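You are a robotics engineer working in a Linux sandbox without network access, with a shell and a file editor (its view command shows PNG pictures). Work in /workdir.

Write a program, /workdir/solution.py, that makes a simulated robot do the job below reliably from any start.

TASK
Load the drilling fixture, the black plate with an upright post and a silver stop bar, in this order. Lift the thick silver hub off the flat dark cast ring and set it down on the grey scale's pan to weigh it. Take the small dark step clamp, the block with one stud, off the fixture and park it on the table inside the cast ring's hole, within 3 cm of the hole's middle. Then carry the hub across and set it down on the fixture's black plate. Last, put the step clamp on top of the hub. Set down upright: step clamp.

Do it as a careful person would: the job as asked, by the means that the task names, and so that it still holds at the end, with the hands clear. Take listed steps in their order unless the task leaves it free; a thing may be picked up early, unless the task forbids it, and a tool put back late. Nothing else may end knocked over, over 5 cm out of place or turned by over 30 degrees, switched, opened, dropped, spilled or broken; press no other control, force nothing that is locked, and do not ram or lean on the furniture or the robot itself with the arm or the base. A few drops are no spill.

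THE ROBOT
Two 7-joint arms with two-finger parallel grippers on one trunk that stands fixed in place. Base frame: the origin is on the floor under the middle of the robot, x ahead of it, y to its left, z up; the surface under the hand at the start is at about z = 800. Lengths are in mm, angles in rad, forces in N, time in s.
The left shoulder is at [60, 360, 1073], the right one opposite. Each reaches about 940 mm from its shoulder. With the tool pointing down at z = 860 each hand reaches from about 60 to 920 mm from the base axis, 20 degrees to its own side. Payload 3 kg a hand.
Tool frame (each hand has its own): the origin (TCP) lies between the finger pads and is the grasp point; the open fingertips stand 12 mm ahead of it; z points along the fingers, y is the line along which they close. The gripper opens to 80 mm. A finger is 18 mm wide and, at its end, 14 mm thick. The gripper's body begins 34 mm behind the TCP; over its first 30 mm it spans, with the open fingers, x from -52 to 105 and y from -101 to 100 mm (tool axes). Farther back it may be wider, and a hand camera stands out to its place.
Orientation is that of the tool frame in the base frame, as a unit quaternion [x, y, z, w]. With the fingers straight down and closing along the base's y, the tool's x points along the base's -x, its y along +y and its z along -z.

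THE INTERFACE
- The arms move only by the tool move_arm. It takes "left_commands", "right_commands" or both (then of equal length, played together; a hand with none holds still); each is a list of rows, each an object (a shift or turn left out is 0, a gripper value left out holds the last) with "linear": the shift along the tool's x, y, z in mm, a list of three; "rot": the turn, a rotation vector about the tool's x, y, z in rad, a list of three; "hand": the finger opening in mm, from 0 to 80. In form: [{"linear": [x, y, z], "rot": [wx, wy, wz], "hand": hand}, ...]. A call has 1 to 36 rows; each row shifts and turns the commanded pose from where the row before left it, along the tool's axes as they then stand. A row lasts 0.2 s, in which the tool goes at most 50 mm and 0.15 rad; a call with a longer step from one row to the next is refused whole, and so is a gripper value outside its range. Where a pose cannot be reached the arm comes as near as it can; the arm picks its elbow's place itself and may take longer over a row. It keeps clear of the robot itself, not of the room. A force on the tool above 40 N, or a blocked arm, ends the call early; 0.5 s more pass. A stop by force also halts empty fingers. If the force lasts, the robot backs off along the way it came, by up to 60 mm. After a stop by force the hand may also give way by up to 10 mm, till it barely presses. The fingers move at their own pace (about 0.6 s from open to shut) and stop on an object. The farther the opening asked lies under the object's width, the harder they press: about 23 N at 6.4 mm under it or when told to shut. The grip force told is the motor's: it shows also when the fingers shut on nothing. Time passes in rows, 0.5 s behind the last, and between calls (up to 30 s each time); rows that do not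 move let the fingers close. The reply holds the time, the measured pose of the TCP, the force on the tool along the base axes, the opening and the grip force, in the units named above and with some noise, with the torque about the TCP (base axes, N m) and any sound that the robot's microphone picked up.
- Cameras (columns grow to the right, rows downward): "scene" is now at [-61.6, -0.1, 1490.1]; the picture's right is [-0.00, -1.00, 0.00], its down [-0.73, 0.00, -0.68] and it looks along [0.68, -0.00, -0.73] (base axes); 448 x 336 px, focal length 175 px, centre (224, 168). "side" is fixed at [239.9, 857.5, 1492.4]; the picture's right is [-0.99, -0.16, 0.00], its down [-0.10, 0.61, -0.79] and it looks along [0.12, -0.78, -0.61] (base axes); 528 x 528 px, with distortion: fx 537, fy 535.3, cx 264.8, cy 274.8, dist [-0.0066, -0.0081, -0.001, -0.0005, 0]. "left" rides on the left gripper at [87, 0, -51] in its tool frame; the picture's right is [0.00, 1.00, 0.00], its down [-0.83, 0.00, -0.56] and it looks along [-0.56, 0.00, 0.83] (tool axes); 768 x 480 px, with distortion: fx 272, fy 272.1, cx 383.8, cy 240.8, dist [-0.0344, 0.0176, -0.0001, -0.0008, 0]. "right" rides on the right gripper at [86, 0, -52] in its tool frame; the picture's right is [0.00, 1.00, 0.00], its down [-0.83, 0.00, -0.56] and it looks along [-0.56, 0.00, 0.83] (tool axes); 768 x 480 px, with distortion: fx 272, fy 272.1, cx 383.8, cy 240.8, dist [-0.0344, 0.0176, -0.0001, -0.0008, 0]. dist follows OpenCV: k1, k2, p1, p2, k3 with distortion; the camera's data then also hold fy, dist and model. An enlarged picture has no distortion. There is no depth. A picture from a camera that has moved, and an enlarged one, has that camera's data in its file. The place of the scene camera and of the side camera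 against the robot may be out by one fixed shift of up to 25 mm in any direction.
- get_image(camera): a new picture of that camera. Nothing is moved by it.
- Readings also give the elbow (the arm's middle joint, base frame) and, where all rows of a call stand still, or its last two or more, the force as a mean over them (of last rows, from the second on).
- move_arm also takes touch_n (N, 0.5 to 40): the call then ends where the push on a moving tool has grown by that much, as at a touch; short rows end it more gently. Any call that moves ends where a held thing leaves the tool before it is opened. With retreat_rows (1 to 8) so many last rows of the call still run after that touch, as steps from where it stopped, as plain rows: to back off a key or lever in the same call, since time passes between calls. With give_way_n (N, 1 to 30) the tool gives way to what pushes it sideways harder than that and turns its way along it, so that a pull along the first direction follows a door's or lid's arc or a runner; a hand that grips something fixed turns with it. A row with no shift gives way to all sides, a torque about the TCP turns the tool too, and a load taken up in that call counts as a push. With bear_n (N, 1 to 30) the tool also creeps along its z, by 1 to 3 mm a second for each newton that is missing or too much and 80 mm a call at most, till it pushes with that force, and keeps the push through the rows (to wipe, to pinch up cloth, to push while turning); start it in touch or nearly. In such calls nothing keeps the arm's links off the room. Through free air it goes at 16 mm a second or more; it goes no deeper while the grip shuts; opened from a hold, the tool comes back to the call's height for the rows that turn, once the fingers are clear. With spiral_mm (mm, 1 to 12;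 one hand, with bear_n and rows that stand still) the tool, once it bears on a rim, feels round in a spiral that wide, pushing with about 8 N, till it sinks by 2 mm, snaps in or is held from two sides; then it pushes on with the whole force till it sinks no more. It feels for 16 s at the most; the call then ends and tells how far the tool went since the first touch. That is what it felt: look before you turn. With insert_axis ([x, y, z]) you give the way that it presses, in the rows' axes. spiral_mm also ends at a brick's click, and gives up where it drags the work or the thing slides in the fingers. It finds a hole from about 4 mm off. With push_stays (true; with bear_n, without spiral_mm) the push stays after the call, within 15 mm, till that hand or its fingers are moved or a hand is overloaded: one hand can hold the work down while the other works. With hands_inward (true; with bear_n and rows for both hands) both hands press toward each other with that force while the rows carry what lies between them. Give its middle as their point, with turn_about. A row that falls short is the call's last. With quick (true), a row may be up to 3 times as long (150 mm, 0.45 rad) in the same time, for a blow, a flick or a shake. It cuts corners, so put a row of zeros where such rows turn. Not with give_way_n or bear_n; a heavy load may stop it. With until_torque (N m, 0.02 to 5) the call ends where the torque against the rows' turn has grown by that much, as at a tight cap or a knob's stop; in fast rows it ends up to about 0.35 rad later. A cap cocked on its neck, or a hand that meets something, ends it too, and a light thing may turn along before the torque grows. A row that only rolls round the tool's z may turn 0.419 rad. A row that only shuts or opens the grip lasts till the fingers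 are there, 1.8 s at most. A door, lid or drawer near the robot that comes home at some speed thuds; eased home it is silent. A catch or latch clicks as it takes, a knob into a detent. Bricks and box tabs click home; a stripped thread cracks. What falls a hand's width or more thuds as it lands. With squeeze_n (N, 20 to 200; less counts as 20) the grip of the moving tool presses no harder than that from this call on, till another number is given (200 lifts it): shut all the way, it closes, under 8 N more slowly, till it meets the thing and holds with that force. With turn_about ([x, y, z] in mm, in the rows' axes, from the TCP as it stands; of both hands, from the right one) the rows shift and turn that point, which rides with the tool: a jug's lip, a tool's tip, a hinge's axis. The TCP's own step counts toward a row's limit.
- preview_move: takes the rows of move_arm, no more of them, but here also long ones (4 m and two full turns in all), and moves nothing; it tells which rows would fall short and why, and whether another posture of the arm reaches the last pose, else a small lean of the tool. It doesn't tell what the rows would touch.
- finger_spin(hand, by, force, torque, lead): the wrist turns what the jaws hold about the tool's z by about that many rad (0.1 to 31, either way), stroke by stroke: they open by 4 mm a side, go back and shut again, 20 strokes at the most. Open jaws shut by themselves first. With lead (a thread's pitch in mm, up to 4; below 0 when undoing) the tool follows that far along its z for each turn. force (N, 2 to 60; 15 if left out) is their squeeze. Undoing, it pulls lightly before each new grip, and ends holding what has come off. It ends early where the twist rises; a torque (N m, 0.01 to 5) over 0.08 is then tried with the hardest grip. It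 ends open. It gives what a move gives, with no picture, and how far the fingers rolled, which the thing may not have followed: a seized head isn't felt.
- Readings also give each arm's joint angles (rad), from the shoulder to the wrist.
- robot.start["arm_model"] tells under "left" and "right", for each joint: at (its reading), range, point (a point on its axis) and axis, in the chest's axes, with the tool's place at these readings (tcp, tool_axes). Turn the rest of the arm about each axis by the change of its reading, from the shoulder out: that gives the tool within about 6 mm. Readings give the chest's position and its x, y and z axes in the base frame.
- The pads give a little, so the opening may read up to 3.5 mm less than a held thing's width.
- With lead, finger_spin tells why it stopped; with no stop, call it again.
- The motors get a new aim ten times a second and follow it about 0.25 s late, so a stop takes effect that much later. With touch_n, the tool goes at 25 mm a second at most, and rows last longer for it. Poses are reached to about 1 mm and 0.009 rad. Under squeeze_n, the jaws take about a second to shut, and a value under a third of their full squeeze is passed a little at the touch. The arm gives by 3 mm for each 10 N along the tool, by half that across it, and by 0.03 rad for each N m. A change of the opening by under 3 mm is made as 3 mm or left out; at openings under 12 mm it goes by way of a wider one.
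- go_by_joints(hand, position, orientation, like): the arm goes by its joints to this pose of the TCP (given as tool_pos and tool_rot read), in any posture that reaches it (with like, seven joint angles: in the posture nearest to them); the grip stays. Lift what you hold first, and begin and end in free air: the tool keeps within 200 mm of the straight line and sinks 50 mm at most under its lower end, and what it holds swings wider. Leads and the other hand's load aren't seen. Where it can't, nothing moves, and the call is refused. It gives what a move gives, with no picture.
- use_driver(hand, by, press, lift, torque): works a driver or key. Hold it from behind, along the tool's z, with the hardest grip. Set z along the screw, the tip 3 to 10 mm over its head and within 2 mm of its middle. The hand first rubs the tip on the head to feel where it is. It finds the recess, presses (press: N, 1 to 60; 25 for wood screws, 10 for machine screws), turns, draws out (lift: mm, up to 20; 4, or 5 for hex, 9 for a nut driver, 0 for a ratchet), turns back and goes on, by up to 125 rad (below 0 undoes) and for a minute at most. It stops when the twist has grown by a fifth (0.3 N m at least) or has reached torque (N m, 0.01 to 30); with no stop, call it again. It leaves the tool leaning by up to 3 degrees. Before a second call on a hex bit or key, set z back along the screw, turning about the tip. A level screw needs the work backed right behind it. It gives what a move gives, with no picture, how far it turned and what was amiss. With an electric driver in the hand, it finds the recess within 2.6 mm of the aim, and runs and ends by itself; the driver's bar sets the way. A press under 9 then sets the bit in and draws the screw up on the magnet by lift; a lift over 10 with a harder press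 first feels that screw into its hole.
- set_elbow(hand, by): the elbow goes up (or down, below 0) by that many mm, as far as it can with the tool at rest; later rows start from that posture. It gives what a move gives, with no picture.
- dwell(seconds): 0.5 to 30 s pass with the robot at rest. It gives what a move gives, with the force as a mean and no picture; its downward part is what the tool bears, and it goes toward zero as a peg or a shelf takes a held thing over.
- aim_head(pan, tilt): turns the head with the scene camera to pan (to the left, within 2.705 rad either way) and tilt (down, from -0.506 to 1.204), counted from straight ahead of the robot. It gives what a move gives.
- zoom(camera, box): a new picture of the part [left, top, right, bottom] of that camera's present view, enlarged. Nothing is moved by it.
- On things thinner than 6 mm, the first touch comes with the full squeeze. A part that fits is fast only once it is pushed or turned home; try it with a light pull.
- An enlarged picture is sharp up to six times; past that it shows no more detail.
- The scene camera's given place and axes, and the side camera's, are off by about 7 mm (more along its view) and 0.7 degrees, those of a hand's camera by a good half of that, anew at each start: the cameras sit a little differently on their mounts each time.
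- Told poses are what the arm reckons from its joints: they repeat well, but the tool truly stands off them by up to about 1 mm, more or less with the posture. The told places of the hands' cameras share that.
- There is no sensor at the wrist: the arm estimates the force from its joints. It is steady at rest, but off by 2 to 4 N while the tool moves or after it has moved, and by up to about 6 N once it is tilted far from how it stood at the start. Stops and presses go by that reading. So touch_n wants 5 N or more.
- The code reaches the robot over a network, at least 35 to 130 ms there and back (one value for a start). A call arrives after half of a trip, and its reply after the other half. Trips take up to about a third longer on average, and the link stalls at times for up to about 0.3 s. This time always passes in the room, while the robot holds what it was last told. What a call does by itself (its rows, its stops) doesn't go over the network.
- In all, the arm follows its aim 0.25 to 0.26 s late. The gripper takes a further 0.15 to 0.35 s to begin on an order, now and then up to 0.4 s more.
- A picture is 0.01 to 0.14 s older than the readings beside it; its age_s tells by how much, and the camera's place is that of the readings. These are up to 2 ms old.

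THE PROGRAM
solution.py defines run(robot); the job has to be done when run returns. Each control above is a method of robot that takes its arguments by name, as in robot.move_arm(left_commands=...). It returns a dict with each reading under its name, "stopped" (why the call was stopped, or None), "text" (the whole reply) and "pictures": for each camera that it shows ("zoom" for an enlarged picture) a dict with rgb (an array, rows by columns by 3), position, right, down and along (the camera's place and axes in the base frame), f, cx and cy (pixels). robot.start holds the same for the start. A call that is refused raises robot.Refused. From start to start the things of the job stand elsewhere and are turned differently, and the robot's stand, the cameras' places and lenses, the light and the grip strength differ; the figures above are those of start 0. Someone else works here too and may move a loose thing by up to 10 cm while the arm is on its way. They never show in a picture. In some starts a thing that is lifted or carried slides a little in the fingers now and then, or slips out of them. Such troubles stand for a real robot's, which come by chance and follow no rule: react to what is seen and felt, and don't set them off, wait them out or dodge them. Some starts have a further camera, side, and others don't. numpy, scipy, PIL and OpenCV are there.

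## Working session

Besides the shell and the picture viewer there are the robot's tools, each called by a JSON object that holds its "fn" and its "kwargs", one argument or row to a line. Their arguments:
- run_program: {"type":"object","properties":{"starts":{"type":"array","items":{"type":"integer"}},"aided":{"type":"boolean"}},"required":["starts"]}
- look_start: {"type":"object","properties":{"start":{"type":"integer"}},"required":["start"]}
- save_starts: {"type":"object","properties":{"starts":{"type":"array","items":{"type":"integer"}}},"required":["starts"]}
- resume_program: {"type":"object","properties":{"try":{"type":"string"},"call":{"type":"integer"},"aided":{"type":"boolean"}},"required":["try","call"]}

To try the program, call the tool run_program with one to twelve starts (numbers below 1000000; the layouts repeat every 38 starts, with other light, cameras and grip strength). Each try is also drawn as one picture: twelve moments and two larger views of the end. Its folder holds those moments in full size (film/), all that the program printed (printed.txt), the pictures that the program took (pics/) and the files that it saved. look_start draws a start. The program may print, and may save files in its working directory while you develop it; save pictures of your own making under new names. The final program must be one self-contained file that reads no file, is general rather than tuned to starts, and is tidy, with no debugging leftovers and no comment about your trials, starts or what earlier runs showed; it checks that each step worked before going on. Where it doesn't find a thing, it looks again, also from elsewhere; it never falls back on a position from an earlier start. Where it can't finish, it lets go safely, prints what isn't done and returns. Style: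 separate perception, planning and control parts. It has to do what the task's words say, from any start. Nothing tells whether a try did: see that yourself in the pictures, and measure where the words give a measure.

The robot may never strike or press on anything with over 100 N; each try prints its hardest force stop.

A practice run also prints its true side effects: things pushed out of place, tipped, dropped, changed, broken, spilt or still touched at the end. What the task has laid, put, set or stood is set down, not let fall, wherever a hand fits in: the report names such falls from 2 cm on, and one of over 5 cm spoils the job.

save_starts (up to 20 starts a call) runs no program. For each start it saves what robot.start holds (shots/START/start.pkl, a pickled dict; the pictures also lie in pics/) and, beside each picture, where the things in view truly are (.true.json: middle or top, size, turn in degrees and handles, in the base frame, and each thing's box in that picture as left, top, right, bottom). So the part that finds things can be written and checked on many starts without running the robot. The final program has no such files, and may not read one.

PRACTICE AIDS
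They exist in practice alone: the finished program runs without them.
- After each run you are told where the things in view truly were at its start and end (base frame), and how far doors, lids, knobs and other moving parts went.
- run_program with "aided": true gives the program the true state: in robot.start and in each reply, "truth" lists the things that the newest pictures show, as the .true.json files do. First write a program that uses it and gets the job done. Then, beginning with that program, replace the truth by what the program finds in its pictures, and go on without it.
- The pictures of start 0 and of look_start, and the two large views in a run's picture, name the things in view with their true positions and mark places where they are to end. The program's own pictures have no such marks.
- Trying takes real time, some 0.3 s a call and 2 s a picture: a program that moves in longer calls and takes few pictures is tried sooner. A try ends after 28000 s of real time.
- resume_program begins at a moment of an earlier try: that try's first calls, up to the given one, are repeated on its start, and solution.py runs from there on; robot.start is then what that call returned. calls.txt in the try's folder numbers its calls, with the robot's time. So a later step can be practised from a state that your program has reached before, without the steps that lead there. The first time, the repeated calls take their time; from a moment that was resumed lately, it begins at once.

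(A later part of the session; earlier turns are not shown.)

{"fn": "run_program", "kwargs": {
  "starts": [48,49,50,51,52,53],
  "aided": true
}}

```text
start 48: the program ran to its end; ended at 1086 s after 226 calls; force stops 0; side effects: table clamp tipped; picture: runs/017_start48/film.png
truly, at the start (base frame, mm): aluminium hub middle [550.0, -55.0, 846.0], turned 90.0 degrees; parts scale pan top [502.0, 405.0, 818.0], turned 90.0 degrees; step clamp middle [450.0, 145.0, 850.0], turned 90.0 degrees; long wooden table top [600.0, 75.0, 800.0], turned 90.0 degrees; drilling fixture middle [440.0, 175.0, 870.0], turned 90.0 degrees; parts scale middle [520.0, 405.0, 809.0], turned 90.0 degrees; cast ring blank middle [550.0, -55.0, 808.0], turned 90.0 degrees; parts scale tare button middle [606.0, 460.0, 819.0], slid to -0.0 (shut 0.0, open 2.0)
truly, at the end (base frame, mm): aluminium hub middle [463.0, 155.0, 855.0], turned 89.0 degrees; parts scale pan top [502.0, 405.0, 818.0], turned 90.0 degrees; step clamp middle [714.0, 389.0, 840.0], turned -90.0 degrees; long wooden table top [600.0, 75.0, 800.0], turned 90.0 degrees; drilling fixture middle [440.0, 175.0, 870.0], turned 90.0 degrees; parts scale middle [520.0, 405.0, 809.0], turned 90.0 degrees; parts scale tare button middle [606.0, 460.0, 819.0], slid to -0.0 (shut 0.0, open 2.0)
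truly, parts that move: parts scale tare button slides from 0 (shut) to 2 (open) mm: -0 at the start, -0 to -0 on the way, -0 at the end
done: weigh the hub on the scale
done: park the clamp in the ring's hole
done: set the hub on the fixture's plate
dropped clamp (array([593., 126., 795.]), 65.0, 90) -> err[-23.9  10.2  25.6] yaw-104.9 tilt90.0/90
put the clamp on the hub: the clamp is not in sight
giving up: could not find the clamp
not done: put the clamp on the hub
sim 1086s real 1961s cpu 849s pics 91

start 49: the program ran to its end; ended at 434 s after 142 calls; force stops 0; side effects: none; picture: runs/017_start49/film.png
truly, at the start (base frame, mm): aluminium hub middle [550.0, -137.0, 846.0], turned 90.0 degrees; parts scale pan top [502.0, 323.0, 818.0], turned 90.0 degrees; step clamp middle [450.0, 63.0, 850.0], turned 90.0 degrees; long wooden table top [600.0, 25.0, 800.0], turned 90.0 degrees; drilling fixture middle [440.0, 93.0, 870.0], turned 90.0 degrees; parts scale middle [520.0, 323.0, 809.0], turned 90.0 degrees; parts scale tare button middle [606.0, 378.0, 819.0], slid to -0.0 (shut 0.0, open 2.0); cast ring blank middle [550.0, -137.0, 808.0], turned 90.0 degrees; spare chuck jaw middle [750.0, 93.0, 820.0], turned 90.0 degrees
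truly, at the end (base frame, mm): aluminium hub middle [466.0, 74.0, 855.0], turned 90.0 degrees; parts scale pan top [502.0, 323.0, 818.0], turned 90.0 degrees; step clamp middle [464.0, 74.0, 910.0], turned 41.0 degrees; long wooden table top [600.0, 25.0, 800.0], turned 90.0 degrees; drilling fixture middle [440.0, 93.0, 870.0], turned 90.0 degrees; parts scale middle [520.0, 323.0, 809.0], turned 90.0 degrees; parts scale tare button middle [606.0, 378.0, 819.0], slid to -0.0 (shut 0.0, open 2.0)
truly, parts that move: parts scale tare button slides from 0 (shut) to 2 (open) mm: -0 at the start, -0 to -0 on the way, -0 at the end
done: weigh the hub on the scale
done: park the clamp in the ring's hole
done: set the hub on the fixture's plate
dropped clamp (array([634.,  -3., 795.]), 41.0, 90) -> err[ 16.8 -19.4  26.3] yaw61.8 tilt90.0/90
put the clamp on the hub: the clamp is not where it was
put the clamp on the hub: the clamp is not where it was
recovered
done: put the clamp on the hub
sim 433s real 801s cpu 230s pics 56

start 50: the program ran to its end; ended at 283 s after 136 calls; force stops 0; side effects: none; picture: runs/017_start50/film.png
truly, at the start (base frame, mm): aluminium hub middle [600.0, -29.0, 846.0], turned 90.0 degrees; parts scale pan top [552.0, 431.0, 818.0], turned 90.0 degrees; step clamp middle [500.0, 171.0, 850.0], turned 90.0 degrees; long wooden table top [650.0, 75.0, 800.0], turned 90.0 degrees; drilling fixture middle [490.0, 201.0, 870.0], turned 90.0 degrees; parts scale middle [570.0, 431.0, 809.0], turned 90.0 degrees; parts scale tare button middle [656.0, 486.0, 819.0], slid to -0.0 (shut 0.0, open 2.0); cast ring blank middle [600.0, -29.0, 808.0], turned 90.0 degrees; spare chuck jaw middle [800.0, 201.0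, 820.0], turned 90.0 degrees
truly, at the end (base frame, mm): aluminium hub middle [514.0, 182.0, 855.0], turned 89.0 degrees; parts scale pan top [552.0, 431.0, 818.0], turned 90.0 degrees; step clamp middle [515.0, 181.0, 910.0], turned 40.0 degrees; long wooden table top [650.0, 75.0, 800.0], turned 90.0 degrees; drilling fixture middle [490.0, 201.0, 870.0], turned 90.0 degrees; parts scale middle [570.0, 431.0, 809.0], turned 90.0 degrees
truly, parts that move: parts scale tare button slides from 0 (shut) to 2 (open) mm: -0 at the start, -0 to -0 on the way, -0 at the end
done: weigh the hub on the scale
park the clamp in the ring's hole: the clamp is not where it was
done: park the clamp in the ring's hole
done: set the hub on the fixture's plate
dropped clamp (array([712.,  78., 800.]), 41.0, 0) -> err[ 1.7 -1.  -1.6] yaw-0.1 tilt0.0/0
recovered
done: put the clamp on the hub
sim 283s real 555s cpu 86s pics 53

start 51: the program ran to its end; ended at 272 s after 128 calls; force stops 0; side effects: none; picture: runs/017_start51/film.png
truly, at the start (base frame, mm): aluminium hub middle [550.0, -278.0, 846.0], turned 90.0 degrees; parts scale pan top [502.0, 182.0, 818.0], turned 90.0 degrees; step clamp middle [450.0, -78.0, 850.0], turned 90.0 degrees; long wooden table top [600.0, 25.0, 800.0], turned 90.0 degrees; drilling fixture middle [440.0, -48.0, 870.0], turned 90.0 degrees; parts scale tare button middle [606.0, 237.0, 819.0], slid to -0.0 (shut 0.0, open 2.0); parts scale middle [520.0, 182.0, 809.0], turned 90.0 degrees; cast ring blank middle [550.0, -278.0, 808.0], turned 90.0 degrees; spare chuck jaw middle [750.0, -48.0, 820.0], turned 90.0 degrees
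truly, at the end (base frame, mm): aluminium hub middle [466.0, -67.0, 855.0], turned 90.0 degrees; parts scale pan top [502.0, 182.0, 818.0], turned 90.0 degrees; step clamp middle [466.0, -66.0, 910.0], turned 77.0 degrees; long wooden table top [600.0, 25.0, 800.0], turned 90.0 degrees; drilling fixture middle [440.0, -48.0, 870.0], turned 90.0 degrees
truly, parts that move: parts scale tare button slides from 0 (shut) to 2 (open) mm: -0 at the start, -0 to -0 on the way, -0 at the end
done: weigh the hub on the scale
done: park the clamp in the ring's hole
done: set the hub on the fixture's plate
dropped clamp (array([660., -44., 800.]), 77.0, 0) -> err[ 0.6  0.3 -0.1] yaw-0.0 tilt0.0/0
recovered
done: put the clamp on the hub
sim 272s real 484s cpu 70s pics 50

start 52: the program ran to its end; ended at 953 s after 229 calls; force stops 1, the hardest at 40 N; side effects: none; picture: runs/017_start52/film.png
truly, at the start (base frame, mm): aluminium hub middle [600.0, -294.0, 846.0], turned 90.0 degrees; parts scale pan top [552.0, 166.0, 818.0], turned 90.0 degrees; step clamp middle [500.0, -94.0, 850.0], turned 90.0 degrees; long wooden table top [650.0, 75.0, 800.0], turned 90.0 degrees; drilling fixture middle [490.0, -64.0, 870.0], turned 90.0 degrees; cast ring blank middle [600.0, -294.0, 808.0], turned 90.0 degrees; parts scale middle [570.0, 166.0, 809.0], turned 90.0 degrees
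truly, at the end (base frame, mm): aluminium hub middle [519.0, -83.0, 855.0], turned 89.0 degrees; parts scale pan top [552.0, 166.0, 818.0], turned 90.0 degrees; step clamp middle [514.0, -85.0, 910.0], turned 76.0 degrees; long wooden table top [650.0, 75.0, 800.0], turned 90.0 degrees; drilling fixture middle [491.0, -63.0, 870.0], turned 90.0 degrees
truly, parts that move: parts scale tare button slides from 0 (shut) to 2 (open) mm: -0 at the start, -0 to -0 on the way, -0 at the end
done: weigh the hub on the scale
done: park the clamp in the ring's hole
done: set the hub on the fixture's plate
dropped clamp (array([ 642., -105.,  795.]), 75.0, 90) -> err[-25.5   5.7  25.1] yaw-102.2 tilt90.0/90
put the clamp on the hub: the clamp is not in sight
put the clamp on the hub: the clamp is not where it was
put the clamp on the hub: the clamp is not in sight
put the clamp on the hub: the clamp is not in sight
put the clamp on the hub: the clamp is not where it was
put the clamp on the hub: the clamp is not in sight
recovered
done: put the clamp on the hub
sim 953s real 1705s cpu 660s pics 93

start 53: the program ran to its end; ended at 273 s after 111 calls; force stops 0; side effects: table clamp tipped; table clamp was dropped, not set down; step clamp was let fall 11 cm into its place; picture: runs/017_start53/film.png
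truly, at the start (base frame, mm): aluminium hub middle [550.0, -235.0, 846.0], turned 90.0 degrees; parts scale pan top [502.0, 225.0, 818.0], turned 90.0 degrees; step clamp middle [450.0, -35.0, 850.0], turned 90.0 degrees; long wooden table top [600.0, 75.0, 800.0], turned 90.0 degrees; drilling fixture middle [440.0, -5.0, 870.0], turned 90.0 degrees; cast ring blank middle [550.0, -235.0, 808.0], turned 90.0 degrees; parts scale middle [520.0, 225.0, 809.0], turned 90.0 degrees; parts scale tare button middle [606.0, 280.0, 819.0], slid to -0.0 (shut 0.0, open 2.0); spare chuck jaw middle [750.0, -5.0, 820.0], turned 90.0 degrees
truly, at the end (base frame, mm): aluminium hub middle [465.0, -25.0, 855.0], turned 90.0 degrees; parts scale pan top [502.0, 225.0, 818.0], turned 90.0 degrees; step clamp middle [576.0, -41.0, 820.0], turned 86.0 degrees; long wooden table top [600.0, 75.0, 800.0], turned 90.0 degrees; drilling fixture middle [440.0, -5.0, 870.0], turned 90.0 degrees
truly, parts that move: parts scale tare button slides from 0 (shut) to 2 (open) mm: -0 at the start, -0 to -0 on the way, -0 at the end
done: weigh the hub on the scale
done: park the clamp in the ring's hole
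done: set the hub on the fixture's plate
dropped clamp (array([576., -41., 795.]), 86.0, 90) -> err[-3.2 -0.  26.1] yaw151.2 tilt94.1/90
giving up: found no way to take hold of the clamp and bring it there
not done: put the clamp on the hub
sim 273s real 622s cpu 141s pics 44
```

```bash
cd /workdir; for s in 48 52; do echo "=== $s"; grep -v -E "get_image|is_there|zoom|map_table" runs/017_start$s/log.txt | awk '/DROP/{f=1} f' | awk '/pic [0-9]/{p=$3;next} {print (/locate/? "#" p:""), $0}' | grep -E "locate|PRINT|CHOOSE|>>|stopped" | cut -c1-170 | tail -n +8 | head -75; done
```

```text
=== 48
  199.2       >> clamp (array([547., 104., 897.]), 90.0, 0)
#38  199.2     locate_held clamp err[0.3 0.3 1.1] yaw-1.1 tilt1.6/0 m0.86 s0.78 change[-0.1 -0.   0.2] 0.1s
  200.7       >> clamp (array([593., 126., 795.]), 65.0, 90)
#39  203.8     locate left clamp err[-23.9  10.2  25.6] yaw-104.9 tilt90.0/90 m0.75 s0.78 38.2s
  236.8 PRINT dropped clamp (array([593., 126., 795.]), 65.0, 90) -> err[-23.9  10.2  25.6] yaw-104.9 tilt90.0/90
  236.8 CHOOSE put the clamp on the hub left open 36 yaw -0.43>-1.57 lean 0.70>0.70 room 3.7 False [716.3 386.6 820.6] tilt 90 11.4s
#41  252.0     locate left clamp err[-22.8   9.7  25.6] yaw96.6 tilt90.0/90 m0.67 s1.00 36.4s
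  287.3       >> clamp (array([688., 113., 795.]), 60.0, 90)
#42  287.3     locate left clamp None  33.6s
  287.3 PRINT put the clamp on the hub: the clamp is not in sight
#43  319.1     locate left clamp err[-21.3  12.3  25.6] yaw86.8 tilt90.0/90 m0.81 s0.83 35.1s
  352.2 CHOOSE put the clamp on the hub left open 36 yaw -2.09>-0.00 lean 0.00>-0.00 room 20.0 False [715.1 371.2 820.6] tilt 90 5.3s
#45  362.4     locate left clamp err[-22.   12.4  25.6] yaw-173.5 tilt90.0/90 m0.66 s1.00 35.2s
#46  397.1     locate left clamp err[-22.   11.9  25.6] yaw119.4 tilt90.0/90 m0.85 s1.00 1.2s
  403.6       >> clamp (array([688., 112., 807.]), 60.0, 90)
#47  403.6     locate_held clamp err[-22.5  11.2  26. ] yaw-85.5 tilt89.9/90 m0.87 s1.00 change[-0.4 -0.2  0.4] 0.1s
  409.6       >> clamp (array([665., 129., 808.]), -180.0, 90)
#48  409.6     locate_held clamp err[  0.  -24.9  25.8] yaw108.4 tilt90.6/90 m0.90 s1.00 change[-1.2  0.1  0.1] 0.1s
  412.8       >> clamp (array([672., 268., 808.]), -180.0, 90)
#49  412.8     locate_held clamp err[ -0.7 -25.9  26.6] yaw114.0 tilt90.7/90 m0.89 s1.00 change[ 0.3 -0.1  0.4] 0.1s
  416.1       >> clamp (array([716., 398., 807.]), -180.0, 90)
#50  416.1     locate_held clamp err[ -0.5 -25.6  26.5] yaw108.8 tilt90.6/90 m0.90 s1.00 change[-0.1  0.5 -0.4] 0.1s
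  418.5   move left 8 [723.3, 381.8, 832.6] F [-0.5, -0.8, -1.9] w 19.9 40.7 8 stopped in row 8 (left hand): the force on the tool changed by as much as was asked; the co
  418.5       >> clamp (array([717., 397., 795.]), -180.0, 90)
#51  421.6     locate left clamp err[-107.8   18.    35.1] yaw-89.8 tilt3.7/90 m0.72 s0.59 37.3s
#53  457.6     locate left clamp None  34.8s
#54  491.4     locate left clamp err[ -1.1 -25.   25.6] yaw-153.6 tilt90.0/90 m0.73 s1.00 34.2s
  491.4 CHOOSE put the clamp on the hub left open 36 yaw -1.58>-1.58 lean -0.52>1.05 room 4.6 True [463.5 157.1 885.6] tilt 0 0.1s
#55  523.4     locate left clamp err[ -1.  -24.   25.6] yaw-34.2 tilt90.0/90 m0.78 s1.00 0.5s
#56  529.3     locate left clamp err[ -0.5 -25.   25.6] yaw-11.3 tilt90.0/90 m0.90 s1.00 0.5s
  534.6       >> clamp (array([716., 397., 807.]), -180.0, 90)
#57  534.6     locate_held clamp err[ -0.2 -24.8  25.8] yaw141.6 tilt90.5/90 m0.95 s0.74 change[-0.6  0.2  0.6] 0.1s
  539.9       >> clamp (array([716., 411., 812.]), 180.0, 0)
#58  539.9     locate_held clamp err[-1.1 -1.1  0.9] yaw-0.4 tilt1.0/0 m0.95 s0.74 change[-0.2 -0.4  0.9] 0.1s
  542.0   move left 10 [679.0, 380.9, 850.6] F [-1.7, 0.8, -5.8] w 17.6 40.6  stopped in row 5 (left hand): the arm was blocked; the commanded pose is now the measured on
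  542.0       >> clamp (array([699., 381., 813.]), 180.0, 1)
#59  542.0     locate_held clamp err[-1.3 -0.9  1.4] yaw-0.4 tilt1.3/1 m0.95 s0.74 change[-0.6  0.4 -0.1] 0.1s
  543.5   move left 8 [679.5, 381.4, 849.2] F [-1.3, 0.3, -5.5] w 17.6 40.8 8 stopped in row 4 (left hand): the arm was blocked (forearm on something outside); the comman
  545.1       >> clamp (array([701., 381., 823.]), 180.0, 0)
#60  545.1     locate_held clamp err[-0.9 -0.5  1.2] yaw-0.3 tilt1.0/0 m0.96 s0.74 change[1.4 0.4 0.1] 0.1s
  547.0   move left 10 [676.6, 368.8, 852.6] F [-1.2, 0.4, -5.9] w 17.6 40.9  stopped in row 4 (left hand): the arm was blocked; the commanded pose is now the measured on
  547.0       >> clamp (array([697., 369., 815.]), 180.0, 0)
#61  547.0     locate_held clamp err[-1.  -0.8  0.5] yaw-0.3 tilt1.0/0 m0.95 s0.74 change[-0.2  0.4 -0. ] 0.1s
  548.5   move left 9 [679.4, 369.9, 850.5] F [-1.7, 0.3, -4.9] w 17.6 40.7 8 stopped in row 5 (left hand): the arm was blocked (forearm on something outside); the comman
  548.5       >> clamp (array([700., 370., 813.]), 180.0, 0)
  549.5       >> clamp (array([699., 370., 824.]), 180.0, 0)
#62  549.5     locate_held clamp err[-0.7 -1.5  0.4] yaw-0.2 tilt0.8/0 m0.95 s0.74 change[3.  0.6 0.5] 0.1s
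  551.3   move left 9 [677.8, 362.7, 851.9] F [-2.0, 0.8, -6.0] w 17.6 41.2  stopped in row 3 (left hand): the arm was blocked (forearm on something outside); the command
  551.3       >> clamp (array([698., 363., 814.]), 180.0, 0)
#63  551.3     locate_held clamp err[-0.6 -1.2  0.9] yaw-0.2 tilt0.8/0 m0.95 s0.74 change[ 0.   0.2 -0.4] 0.1s
  553.2   move left 9 [680.8, 362.8, 850.3] F [-2.6, 0.4, -5.2] w 17.6 40.9 8 stopped in row 5 (left hand): the arm was blocked (forearm on something outside); the comman
  553.2       >> clamp (array([701., 363., 813.]), -180.0, 1)
  554.0       >> clamp (array([701., 363., 824.]), -180.0, 1)
#64  554.0     locate_held clamp err[-0.9 -1.   1.2] yaw0.1 tilt0.9/1 m0.95 s0.74 change[3.3 0.1 0.5] 0.1s
  558.9       >> clamp (array([701., 350., 836.]), -179.0, 90)
#65  558.9     locate_held clamp err[ -0.3 -24.5  26.3] yaw93.9 tilt90.0/90 m0.93 s0.74 change[ 0.3 -0.6 -0.2] 0.1s
  561.8       >> clamp (array([717., 396., 807.]), -179.0, 91)
#66  561.8     locate_held clamp err[ -0.5 -24.3  26.2] yaw147.1 tilt90.1/91 m0.94 s0.74 change[ 0.  -0.4 -0.2] 0.1s
  564.3   move left 8 [696.8, 409.5, 819.9] F [-1.5, -0.4, -2.7] w 17.6 41.1 8 stopped in row 8 (left hand): the force on the tool changed by as much as was asked; the co
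  564.3       >> clamp (array([717., 397., 795.]), -179.0, 91)
#67  567.6     locate left clamp err[ -0.2 -23.6  25.6] yaw-25.9 tilt90.0/90 m0.75 s1.00 0.6s
  571.5 CHOOSE put the clamp on the hub left open 36 yaw -3.14>-3.14 lean -0.52>1.05 room 16.6 False [710.2 364.7 840.6] tilt 90 6.2s
#69  584.2     locate left clamp err[  0.4 -24.9  25.6] yaw-138.4 tilt90.0/90 m0.77 s0.84 0.9s
#70  590.0     locate left clamp err[  0.3 -25.1  25.6] yaw-107.4 tilt90.0/90 m0.90 s1.00 0.6s
  595.3       >> clamp (array([717., 397., 807.]), -179.0, 90)
#71  595.3     locate_held clamp err[ -0.5 -26.   25.5] yaw69.4 tilt89.9/90 m0.83 s0.92 change[-0.8  0.   0. ] 0.1s
  601.9       >> clamp (array([736., 397., 832.]), -59.0, 91)
#72  601.9     locate_held clamp err[ -2.8 -25.2  26.7] yaw150.5 tilt90.7/91 m0.91 s0.88 change[-1.8  0.1  1.4] 0.1s
  603.6       >> clamp (array([713., 390., 826.]), -67.0, 90)
#73  603.6     locate_held clamp err[ -2.5 -25.4  26.4] yaw156.3 tilt90.6/90 m0.90 s0.90 change[ 0.1 -0.  -0.1] 0.1s
  606.0   move left 8 [700.8, 374.8, 846.7] F [-1.3, 1.0, -5.7] w 19.9 40.6 8 stopped in row 8 (left hand): the force on the tool changed by as much as was asked; the com
  606.0       >> clamp (array([713., 390., 815.]), -70.0, 90)
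  607.1       >> clamp (array([714., 389., 815.]), -90.0, 90)
#74  609.3     locate left clamp err[-98.5  -0.7  31.4] yaw-0.1 tilt165.0/90 m0.89 s0.51 9.8s
#76  628.3     locate left clamp None  29.6s
=== 52
  204.4       >> clamp (array([ 599., -108.,  899.]), 90.0, 0)
#38  204.4     locate_held clamp err[-0.8  0.2 -0.3] yaw0.9 tilt0.9/0 m0.80 s0.79 change[-0.6 -0.3  0.3] 0.1s
  206.1       >> clamp (array([ 642., -105.,  795.]), 75.0, 90)
#39  209.4     locate right clamp err[-25.5   5.7  25.1] yaw-102.2 tilt90.0/90 m0.85 s0.70 38.1s
  242.9 PRINT dropped clamp (array([ 642., -105.,  795.]), 75.0, 90) -> err[-25.5   5.7  25.1] yaw-102.2 tilt90.0/90
  242.9 CHOOSE put the clamp on the hub right open 36 yaw -0.25>-0.25 lean 0.70>-0.87 room 4.4 True [514.2 -84.3 885.1] tilt 0 0.1s
#41  247.8     locate right clamp None  35.0s
  247.8 PRINT put the clamp on the hub: the clamp is not in sight
#42  247.8     locate right clamp err[-25.    5.6  25.1] yaw73.7 tilt90.0/90 m0.61 s1.00 35.0s
  311.8 CHOOSE put the clamp on the hub right open 36 yaw 2.89>2.89 lean -0.52>1.05 room 4.6 False [ 765.6 -261.9  800.1] tilt 0 1.2s
#44  319.8     locate right clamp err[-24.8   6.6  25.1] yaw9.2 tilt90.0/90 m0.75 s1.00 1.2s
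#45  326.4     locate right clamp err[-24.8   6.8  25.1] yaw-16.9 tilt90.0/90 m0.84 s1.00 0.6s
  331.7       >> clamp (array([ 641., -105.,  807.]), 76.0, 90)
#46  331.7     locate_held clamp err[-21.5   7.3  12.7] yaw-6.0 tilt75.0/90 m0.61 s0.81 change[  3.    0.2 -12.3] 1.6s
  338.9   move right 20 [658.7, -91.0, 916.5] F [2.9, 2.0, -4.7] w 17.7 39.8  stopped in row 20 (right hand): the arm was blocked (forearm on something outside); the comm
  338.9       >> clamp (array([ 651., -109.,  880.]), 76.0, 19)
#47  338.9     locate_held clamp err[-9.4  5.   5.6] yaw0.4 tilt27.0/19 m0.68 s0.69 change[-13.4   4.5   6.4] 1.4s
  342.8   move right 7 [654.0, -98.6, 936.7] F [0.9, 0.9, -3.8] w 17.7 40.1  stopped in row 5 (right hand): the arm was blocked; the commanded pose is now the measured on
  342.8       >> clamp (array([ 648., -117.,  899.]), 75.0, 10)
#48  342.8     locate_held clamp err[-4.5  2.5  0.5] yaw0.2 tilt9.7/10 m0.88 s0.75 change[ 2.1 -2.1 -4.6] 0.1s
  344.2       >> clamp (array([ 650., -118.,  900.]), 76.0, 1)
#49  344.2     locate_held clamp err[-0.2  1.7  0.1] yaw-0.4 tilt0.8/1 m0.90 s0.73 change[-0.1  0.9  0.4] 0.1s
  345.7   move right 2 [650.6, -93.8, 923.2] F [1.2, 2.6, -3.3] w 17.7 39.8  stopped in row 2 (right hand): the force on the tool passed its limit at 40 N (the readings a
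  345.7       >> clamp (array([ 646., -113.,  886.]), 76.0, 1)
#50  345.7     locate_held clamp err[-0.5  1.4  0. ] yaw-0.5 tilt0.8/1 m0.90 s0.75 change[-0.2 -0.2  0.6] 0.1s
  347.1   move right 1 [648.7, -92.4, 923.4] F [0.4, 0.4, -4.1] w 17.7 40.4  stopped in row 1 (right hand): the arm was blocked; the commanded pose is now the measured on
  347.1       >> clamp (array([ 644., -112.,  886.]), 75.0, 0)
#51  347.1     locate_held clamp err[-0.   1.8  0.9] yaw-0.4 tilt0.8/0 m0.89 s0.74 change[ 0.2  0.2 -0.4] 0.1s
  348.3       >> clamp (array([ 644., -108.,  886.]), 75.0, 0)
#52  348.3     locate_held clamp err[-0.7  2.  -0.1] yaw0.4 tilt1.1/0 m0.92 s0.74 change[-0.1 -0.2 -0. ] 0.1s
  349.7   move right 1 [647.4, -86.8, 921.4] F [1.0, 1.9, -4.0] w 17.7 40.2  stopped in row 1 (right hand): the arm was blocked (forearm on something outside); the comman
  349.7       >> clamp (array([ 643., -106.,  884.]), 75.0, 1)
#53  349.7     locate_held clamp err[-0.6  1.2  0.4] yaw0.5 tilt1.0/0 m0.96 s0.74 change[-0.1 -0.2 -0.4] 0.1s
  351.7   move right 8 [644.9, -87.7, 932.6] F [1.2, 0.5, -3.8] w 17.7 39.7 8 stopped in row 2 (right hand): the arm was blocked (forearm on something outside); the comma
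  351.7       >> clamp (array([ 641., -107.,  896.]), 75.0, 1)
  353.8   move right 36 [646.2, -87.1, 920.8] F [1.4, 3.4, -3.5] w 17.7 40.3 8 stopped in row 8 (right hand): the arm was blocked (forearm on something outside); the comm
  353.8       >> clamp (array([ 642., -106.,  884.]), 75.0, 1)
  354.5       >> clamp (array([ 642., -107.,  895.]), 75.0, 1)
#54  354.5     locate_held clamp err[-0.   1.3  0.2] yaw0.2 tilt1.8/1 m0.91 s0.74 change[-1.1  0.6 -0. ] 0.1s
  356.2   move right 10 [652.0, -87.0, 922.7] F [2.8, 3.4, -4.8] w 17.7 40.2  stopped in row 3 (right hand): the arm was blocked (forearm on something outside); the comma
  356.2       >> clamp (array([ 648., -106.,  886.]), 75.0, 1)
#55  356.2     locate_held clamp err[-0.7  1.4  0.2] yaw0.3 tilt1.5/1 m0.94 s0.75 change[ 0.2 -0.5  0.5] 0.1s
  357.5   move right 8 [652.2, -86.3, 923.9] F [2.0, 2.4, -4.0] w 17.7 39.8 8 stopped in row 2 (right hand): the arm was blocked (forearm on something outside); the comma
  358.6   move right 36 [652.3, -86.2, 923.5] F [2.2, 2.4, -3.8] w 17.7 40.4 8 stopped in row 3 (right hand): the arm was blocked (forearm on something outside); the comm
  359.4       >> clamp (array([ 648., -106.,  898.]), 75.0, 2)
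#56  359.4     locate_held clamp err[-0.7  1.6 -0.2] yaw0.2 tilt2.4/2 m0.91 s0.74 change[ 0.4  1.5 -0.8] 0.1s
  360.8   move right 10 [653.7, -87.5, 933.3] F [2.8, 1.4, -3.6] w 17.7 39.9  stopped in row 2 (right hand): the arm was blocked; the commanded pose is now the measured o
  360.8       >> clamp (array([ 649., -106.,  896.]), 75.0, 2)
#57  360.8     locate_held clamp err[ 0.2  1.6 -0.2] yaw0.3 tilt2.6/2 m0.92 s0.74 change[ 0.  -0.3 -0.1] 0.1s
  363.3   move right 9 [650.7, -88.0, 935.6] F [2.5, 3.2, -4.4] w 17.7 40.9 8 stopped in row 3 (right hand): the arm was blocked (forearm on something outside); the comma
  363.3       >> clamp (array([ 646., -107.,  898.]), 75.0, 2)
  366.2   move right 36 [647.8, -87.9, 935.2] F [1.5, 2.8, -4.5] w 17.7 39.9 8 stopped in row 8 (right hand): the arm was blocked (forearm on something outside); the comm
  366.2       >> clamp (array([ 643., -107.,  897.]), 75.0, 3)
  366.9       >> clamp (array([ 643., -106.,  909.]), 75.0, 3)
#58  366.9     locate_held clamp err[-2.1  3.3  2.7] yaw0.5 tilt9.1/3 m0.71 s0.69 change[-7.8  1.6  2.1] 1.5s
  372.8       >> clamp (array([ 632., -105.,  920.]), 77.0, 82)
#59  372.8     locate_held clamp err[-25.5   6.9  21.9] yaw-0.5 tilt82.4/82 m0.90 s0.73 change[-3.7 -0.6 -2.3] 0.1s
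  374.3       >> clamp (array([ 631., -104.,  922.]), 75.0, 90)
#60  374.3     locate_held clamp err[-25.    7.2  25.2] yaw179.1 tilt90.6/90 m0.89 s0.74 change[-0.1 -0.1 -0.3] 0.1s
  375.9       >> clamp (array([ 642., -105.,  885.]), 75.0, 89)
#61  375.9     locate_held clamp err[-24.1   7.3  25.1] yaw-161.2 tilt90.2/89 m0.92 s0.74 change[ 1.  -0.1 -0.3] 0.1s
  379.9       >> clamp (array([ 642., -106.,  804.]), 75.0, 89)
  382.0   move right 7 [659.2, -89.6, 820.6] F [1.0, 1.6, -2.0] w 17.7 39.7 8 stopped in row 7 (right hand): the force on the tool changed by as much as was asked; the co
  382.0       >> clamp (array([ 642., -106.,  795.]), 75.0, 90)
#62  385.5     locate right clamp err[-23.6   7.2  25.1] yaw-173.1 tilt90.0/90 m0.75 s1.00 0.7s
  391.4 CHOOSE put the clamp on the hub right open 36 yaw -0.27>-0.25 lean 0.70>-0.87 room 4.4 True [514.2 -84.3 885.1] tilt 0 16.3s
#64  411.9     locate right clamp err[-24.1   6.3  23.4] yaw136.2 tilt91.1/90 m0.68 s1.00 35.6s
#65  447.3     locate right clamp err[-25.4   6.9  25.4] yaw41.9 tilt93.3/90 m0.79 s0.88 1.2s
  447.3 PRINT put the clamp on the hub: the clamp is not where it was
#66  450.4     locate right clamp None  32.8s
#67  481.7     locate right clamp None  33.7s
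#68  514.7     locate right clamp err[-24.1   6.5  25.1] yaw147.8 tilt90.0/90 m0.70 s1.00 34.0s
  547.8 CHOOSE put the clamp on the hub right open 36 yaw -0.27>-0.25 lean 0.70>-0.87 room 4.4 True [514.2 -84.3 885.1] tilt 0 10.9s
#70  562.6     locate right clamp None  27.6s
  562.6 PRINT put the clamp on the hub: the clamp is not in sight
```

```bash
cd /workdir; python - <<'EOF'
import pickle,numpy as np
np.set_printoptions(precision=1,suppress=True,linewidth=200)
d=pickle.load(open(__import__('glob').glob('shots/*/start.pkl')[0],'rb'))
m=d['arm_model']['left']
print(m.keys() if isinstance(m,dict) else m)
for k,v in m.items(): print(k,v)
EOF
grep -l "blocked" runs/*/log.txt; grep -h CHOOSE runs/01[0-3]*/log.txt | grep -o "lean [-0-9.]*" | sort | uniq -c; grep -h CHOOSE runs/017_start49/log.txt runs/017_start52/log.txt | tail -15
```

```text
dict_keys(['at', 'range', 'point', 'axis', 'slides', 'tcp', 'tool_axes'])
at [0.185, -0.13526, 0.10647, 2.04832, 0.01553, 1.22801, 0.28571]
range [[-2.86234, 2.86234], [-1.72788, 1.72788], [-2.86234, 2.86234], [0.10472, 3.03687], [-2.86234, 2.86234], [-0.57596, 3.12414], [-3.64774, 2.07694]]
point [[60.0, 360.0, 0.0], [60.0, 360.0, 0.0], [18.1, 367.8, 313.1], [96.4, 344.3, 324.2], [469.7, 233.4, 272.7], [469.7, 233.4, 272.7], [554.1, 208.7, 165.7]]
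axis [[0.0, 0.0, -1.0], [0.184, 0.9829, 0.0], [0.1326, -0.0248, -0.9909], [0.2864, 0.958, 0.0143], [-0.9036, 0.2651, 0.3364], [0.2814, 0.9596, -0.0003], [0.0004, 0.0002, 1.0]]
slides [False, False, False, False, False, False, False]
tcp [554.0, 208.6, 65.7]
tool_axes [[-1.0, -0.0004, 0.0004], [-0.0004, 1.0, -0.0002], [-0.0004, -0.0002, -1.0]]
runs/017_start48/log.txt
runs/017_start52/log.txt
     34 lean -0.00
     70 lean 0.00
      2 lean 0.22
 257.4 CHOOSE put the clamp on the hub right open 36 yaw 0.71>1.57 lean 0.26>0.26 room 17.8 False [ 408.1 -174.2  821.3] tilt 90 9.7s
 314.5 CHOOSE put the clamp on the hub left open 36 yaw -0.87>-0.00 lean -0.35>-0.35 room 4.9 False [ 407.5 -174.9  821.3] tilt 90 9.8s
 393.2 CHOOSE put the clamp on the hub right open 36 yaw -0.86>-0.86 lean -0.52>1.05 room 4.6 True [465.5  74.  887.6] tilt 0 0.2s
  59.2 CHOOSE weigh the hub on the scale right open 10 yaw 0.02>0.02 lean 0.00>0.00 room 20.0 True [551.4 165.7 818.1] tilt 0 0.1s
 109.1 CHOOSE park the clamp in the ring's hole right open 36 yaw -0.26>-0.26 lean 0.00>-0.00 room 20.0 True [ 599.  -293.4  800.1] tilt 0 2.1s
 140.5 CHOOSE set the hub on the fixture's plate left open 10 yaw -0.00>-0.00 lean -0.00>-0.00 room 20.0 True [514.1 -82.7 825.1] tilt 0 0.2s
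 180.5 CHOOSE put the clamp on the hub right open 36 yaw 0.00>0.00 lean 0.00>-0.00 room 18.1 True [ 598.5 -107.6  885.1] tilt 0 1.8s
 242.9 CHOOSE put the clamp on the hub right open 36 yaw -0.25>-0.25 lean 0.70>-0.87 room 4.4 True [514.2 -84.3 885.1] tilt 0 0.1s
 311.8 CHOOSE put the clamp on the hub right open 36 yaw 2.89>2.89 lean -0.52>1.05 room 4.6 False [ 765.6 -261.9  800.1] tilt 0 1.2s
 391.4 CHOOSE put the clamp on the hub right open 36 yaw -0.27>-0.25 lean 0.70>-0.87 room 4.4 True [514.2 -84.3 885.1] tilt 0 16.3s
 547.8 CHOOSE put the clamp on the hub right open 36 yaw -0.27>-0.25 lean 0.70>-0.87 room 4.4 True [514.2 -84.3 885.1] tilt 0 10.9s
 623.7 CHOOSE put the clamp on the hub right open 36 yaw -0.27>-0.25 lean 0.70>-0.87 room 4.4 True [514.2 -84.3 885.1] tilt 0 13.4s
 700.5 CHOOSE put the clamp on the hub right open 36 yaw -0.26>-0.25 lean 0.70>-0.87 room 4.4 True [514.2 -84.3 885.1] tilt 0 11.9s
 786.4 CHOOSE put the clamp on the hub right open 36 yaw -0.26>-0.25 lean 0.70>-0.87 room 4.4 True [514.2 -84.3 885.1] tilt 0 13.5s
 885.3 CHOOSE put the clamp on the hub right open 36 yaw -0.26>-0.25 lean 0.70>-0.87 room 4.4 True [514.2 -84.3 885.1] tilt 0 8.0s
```

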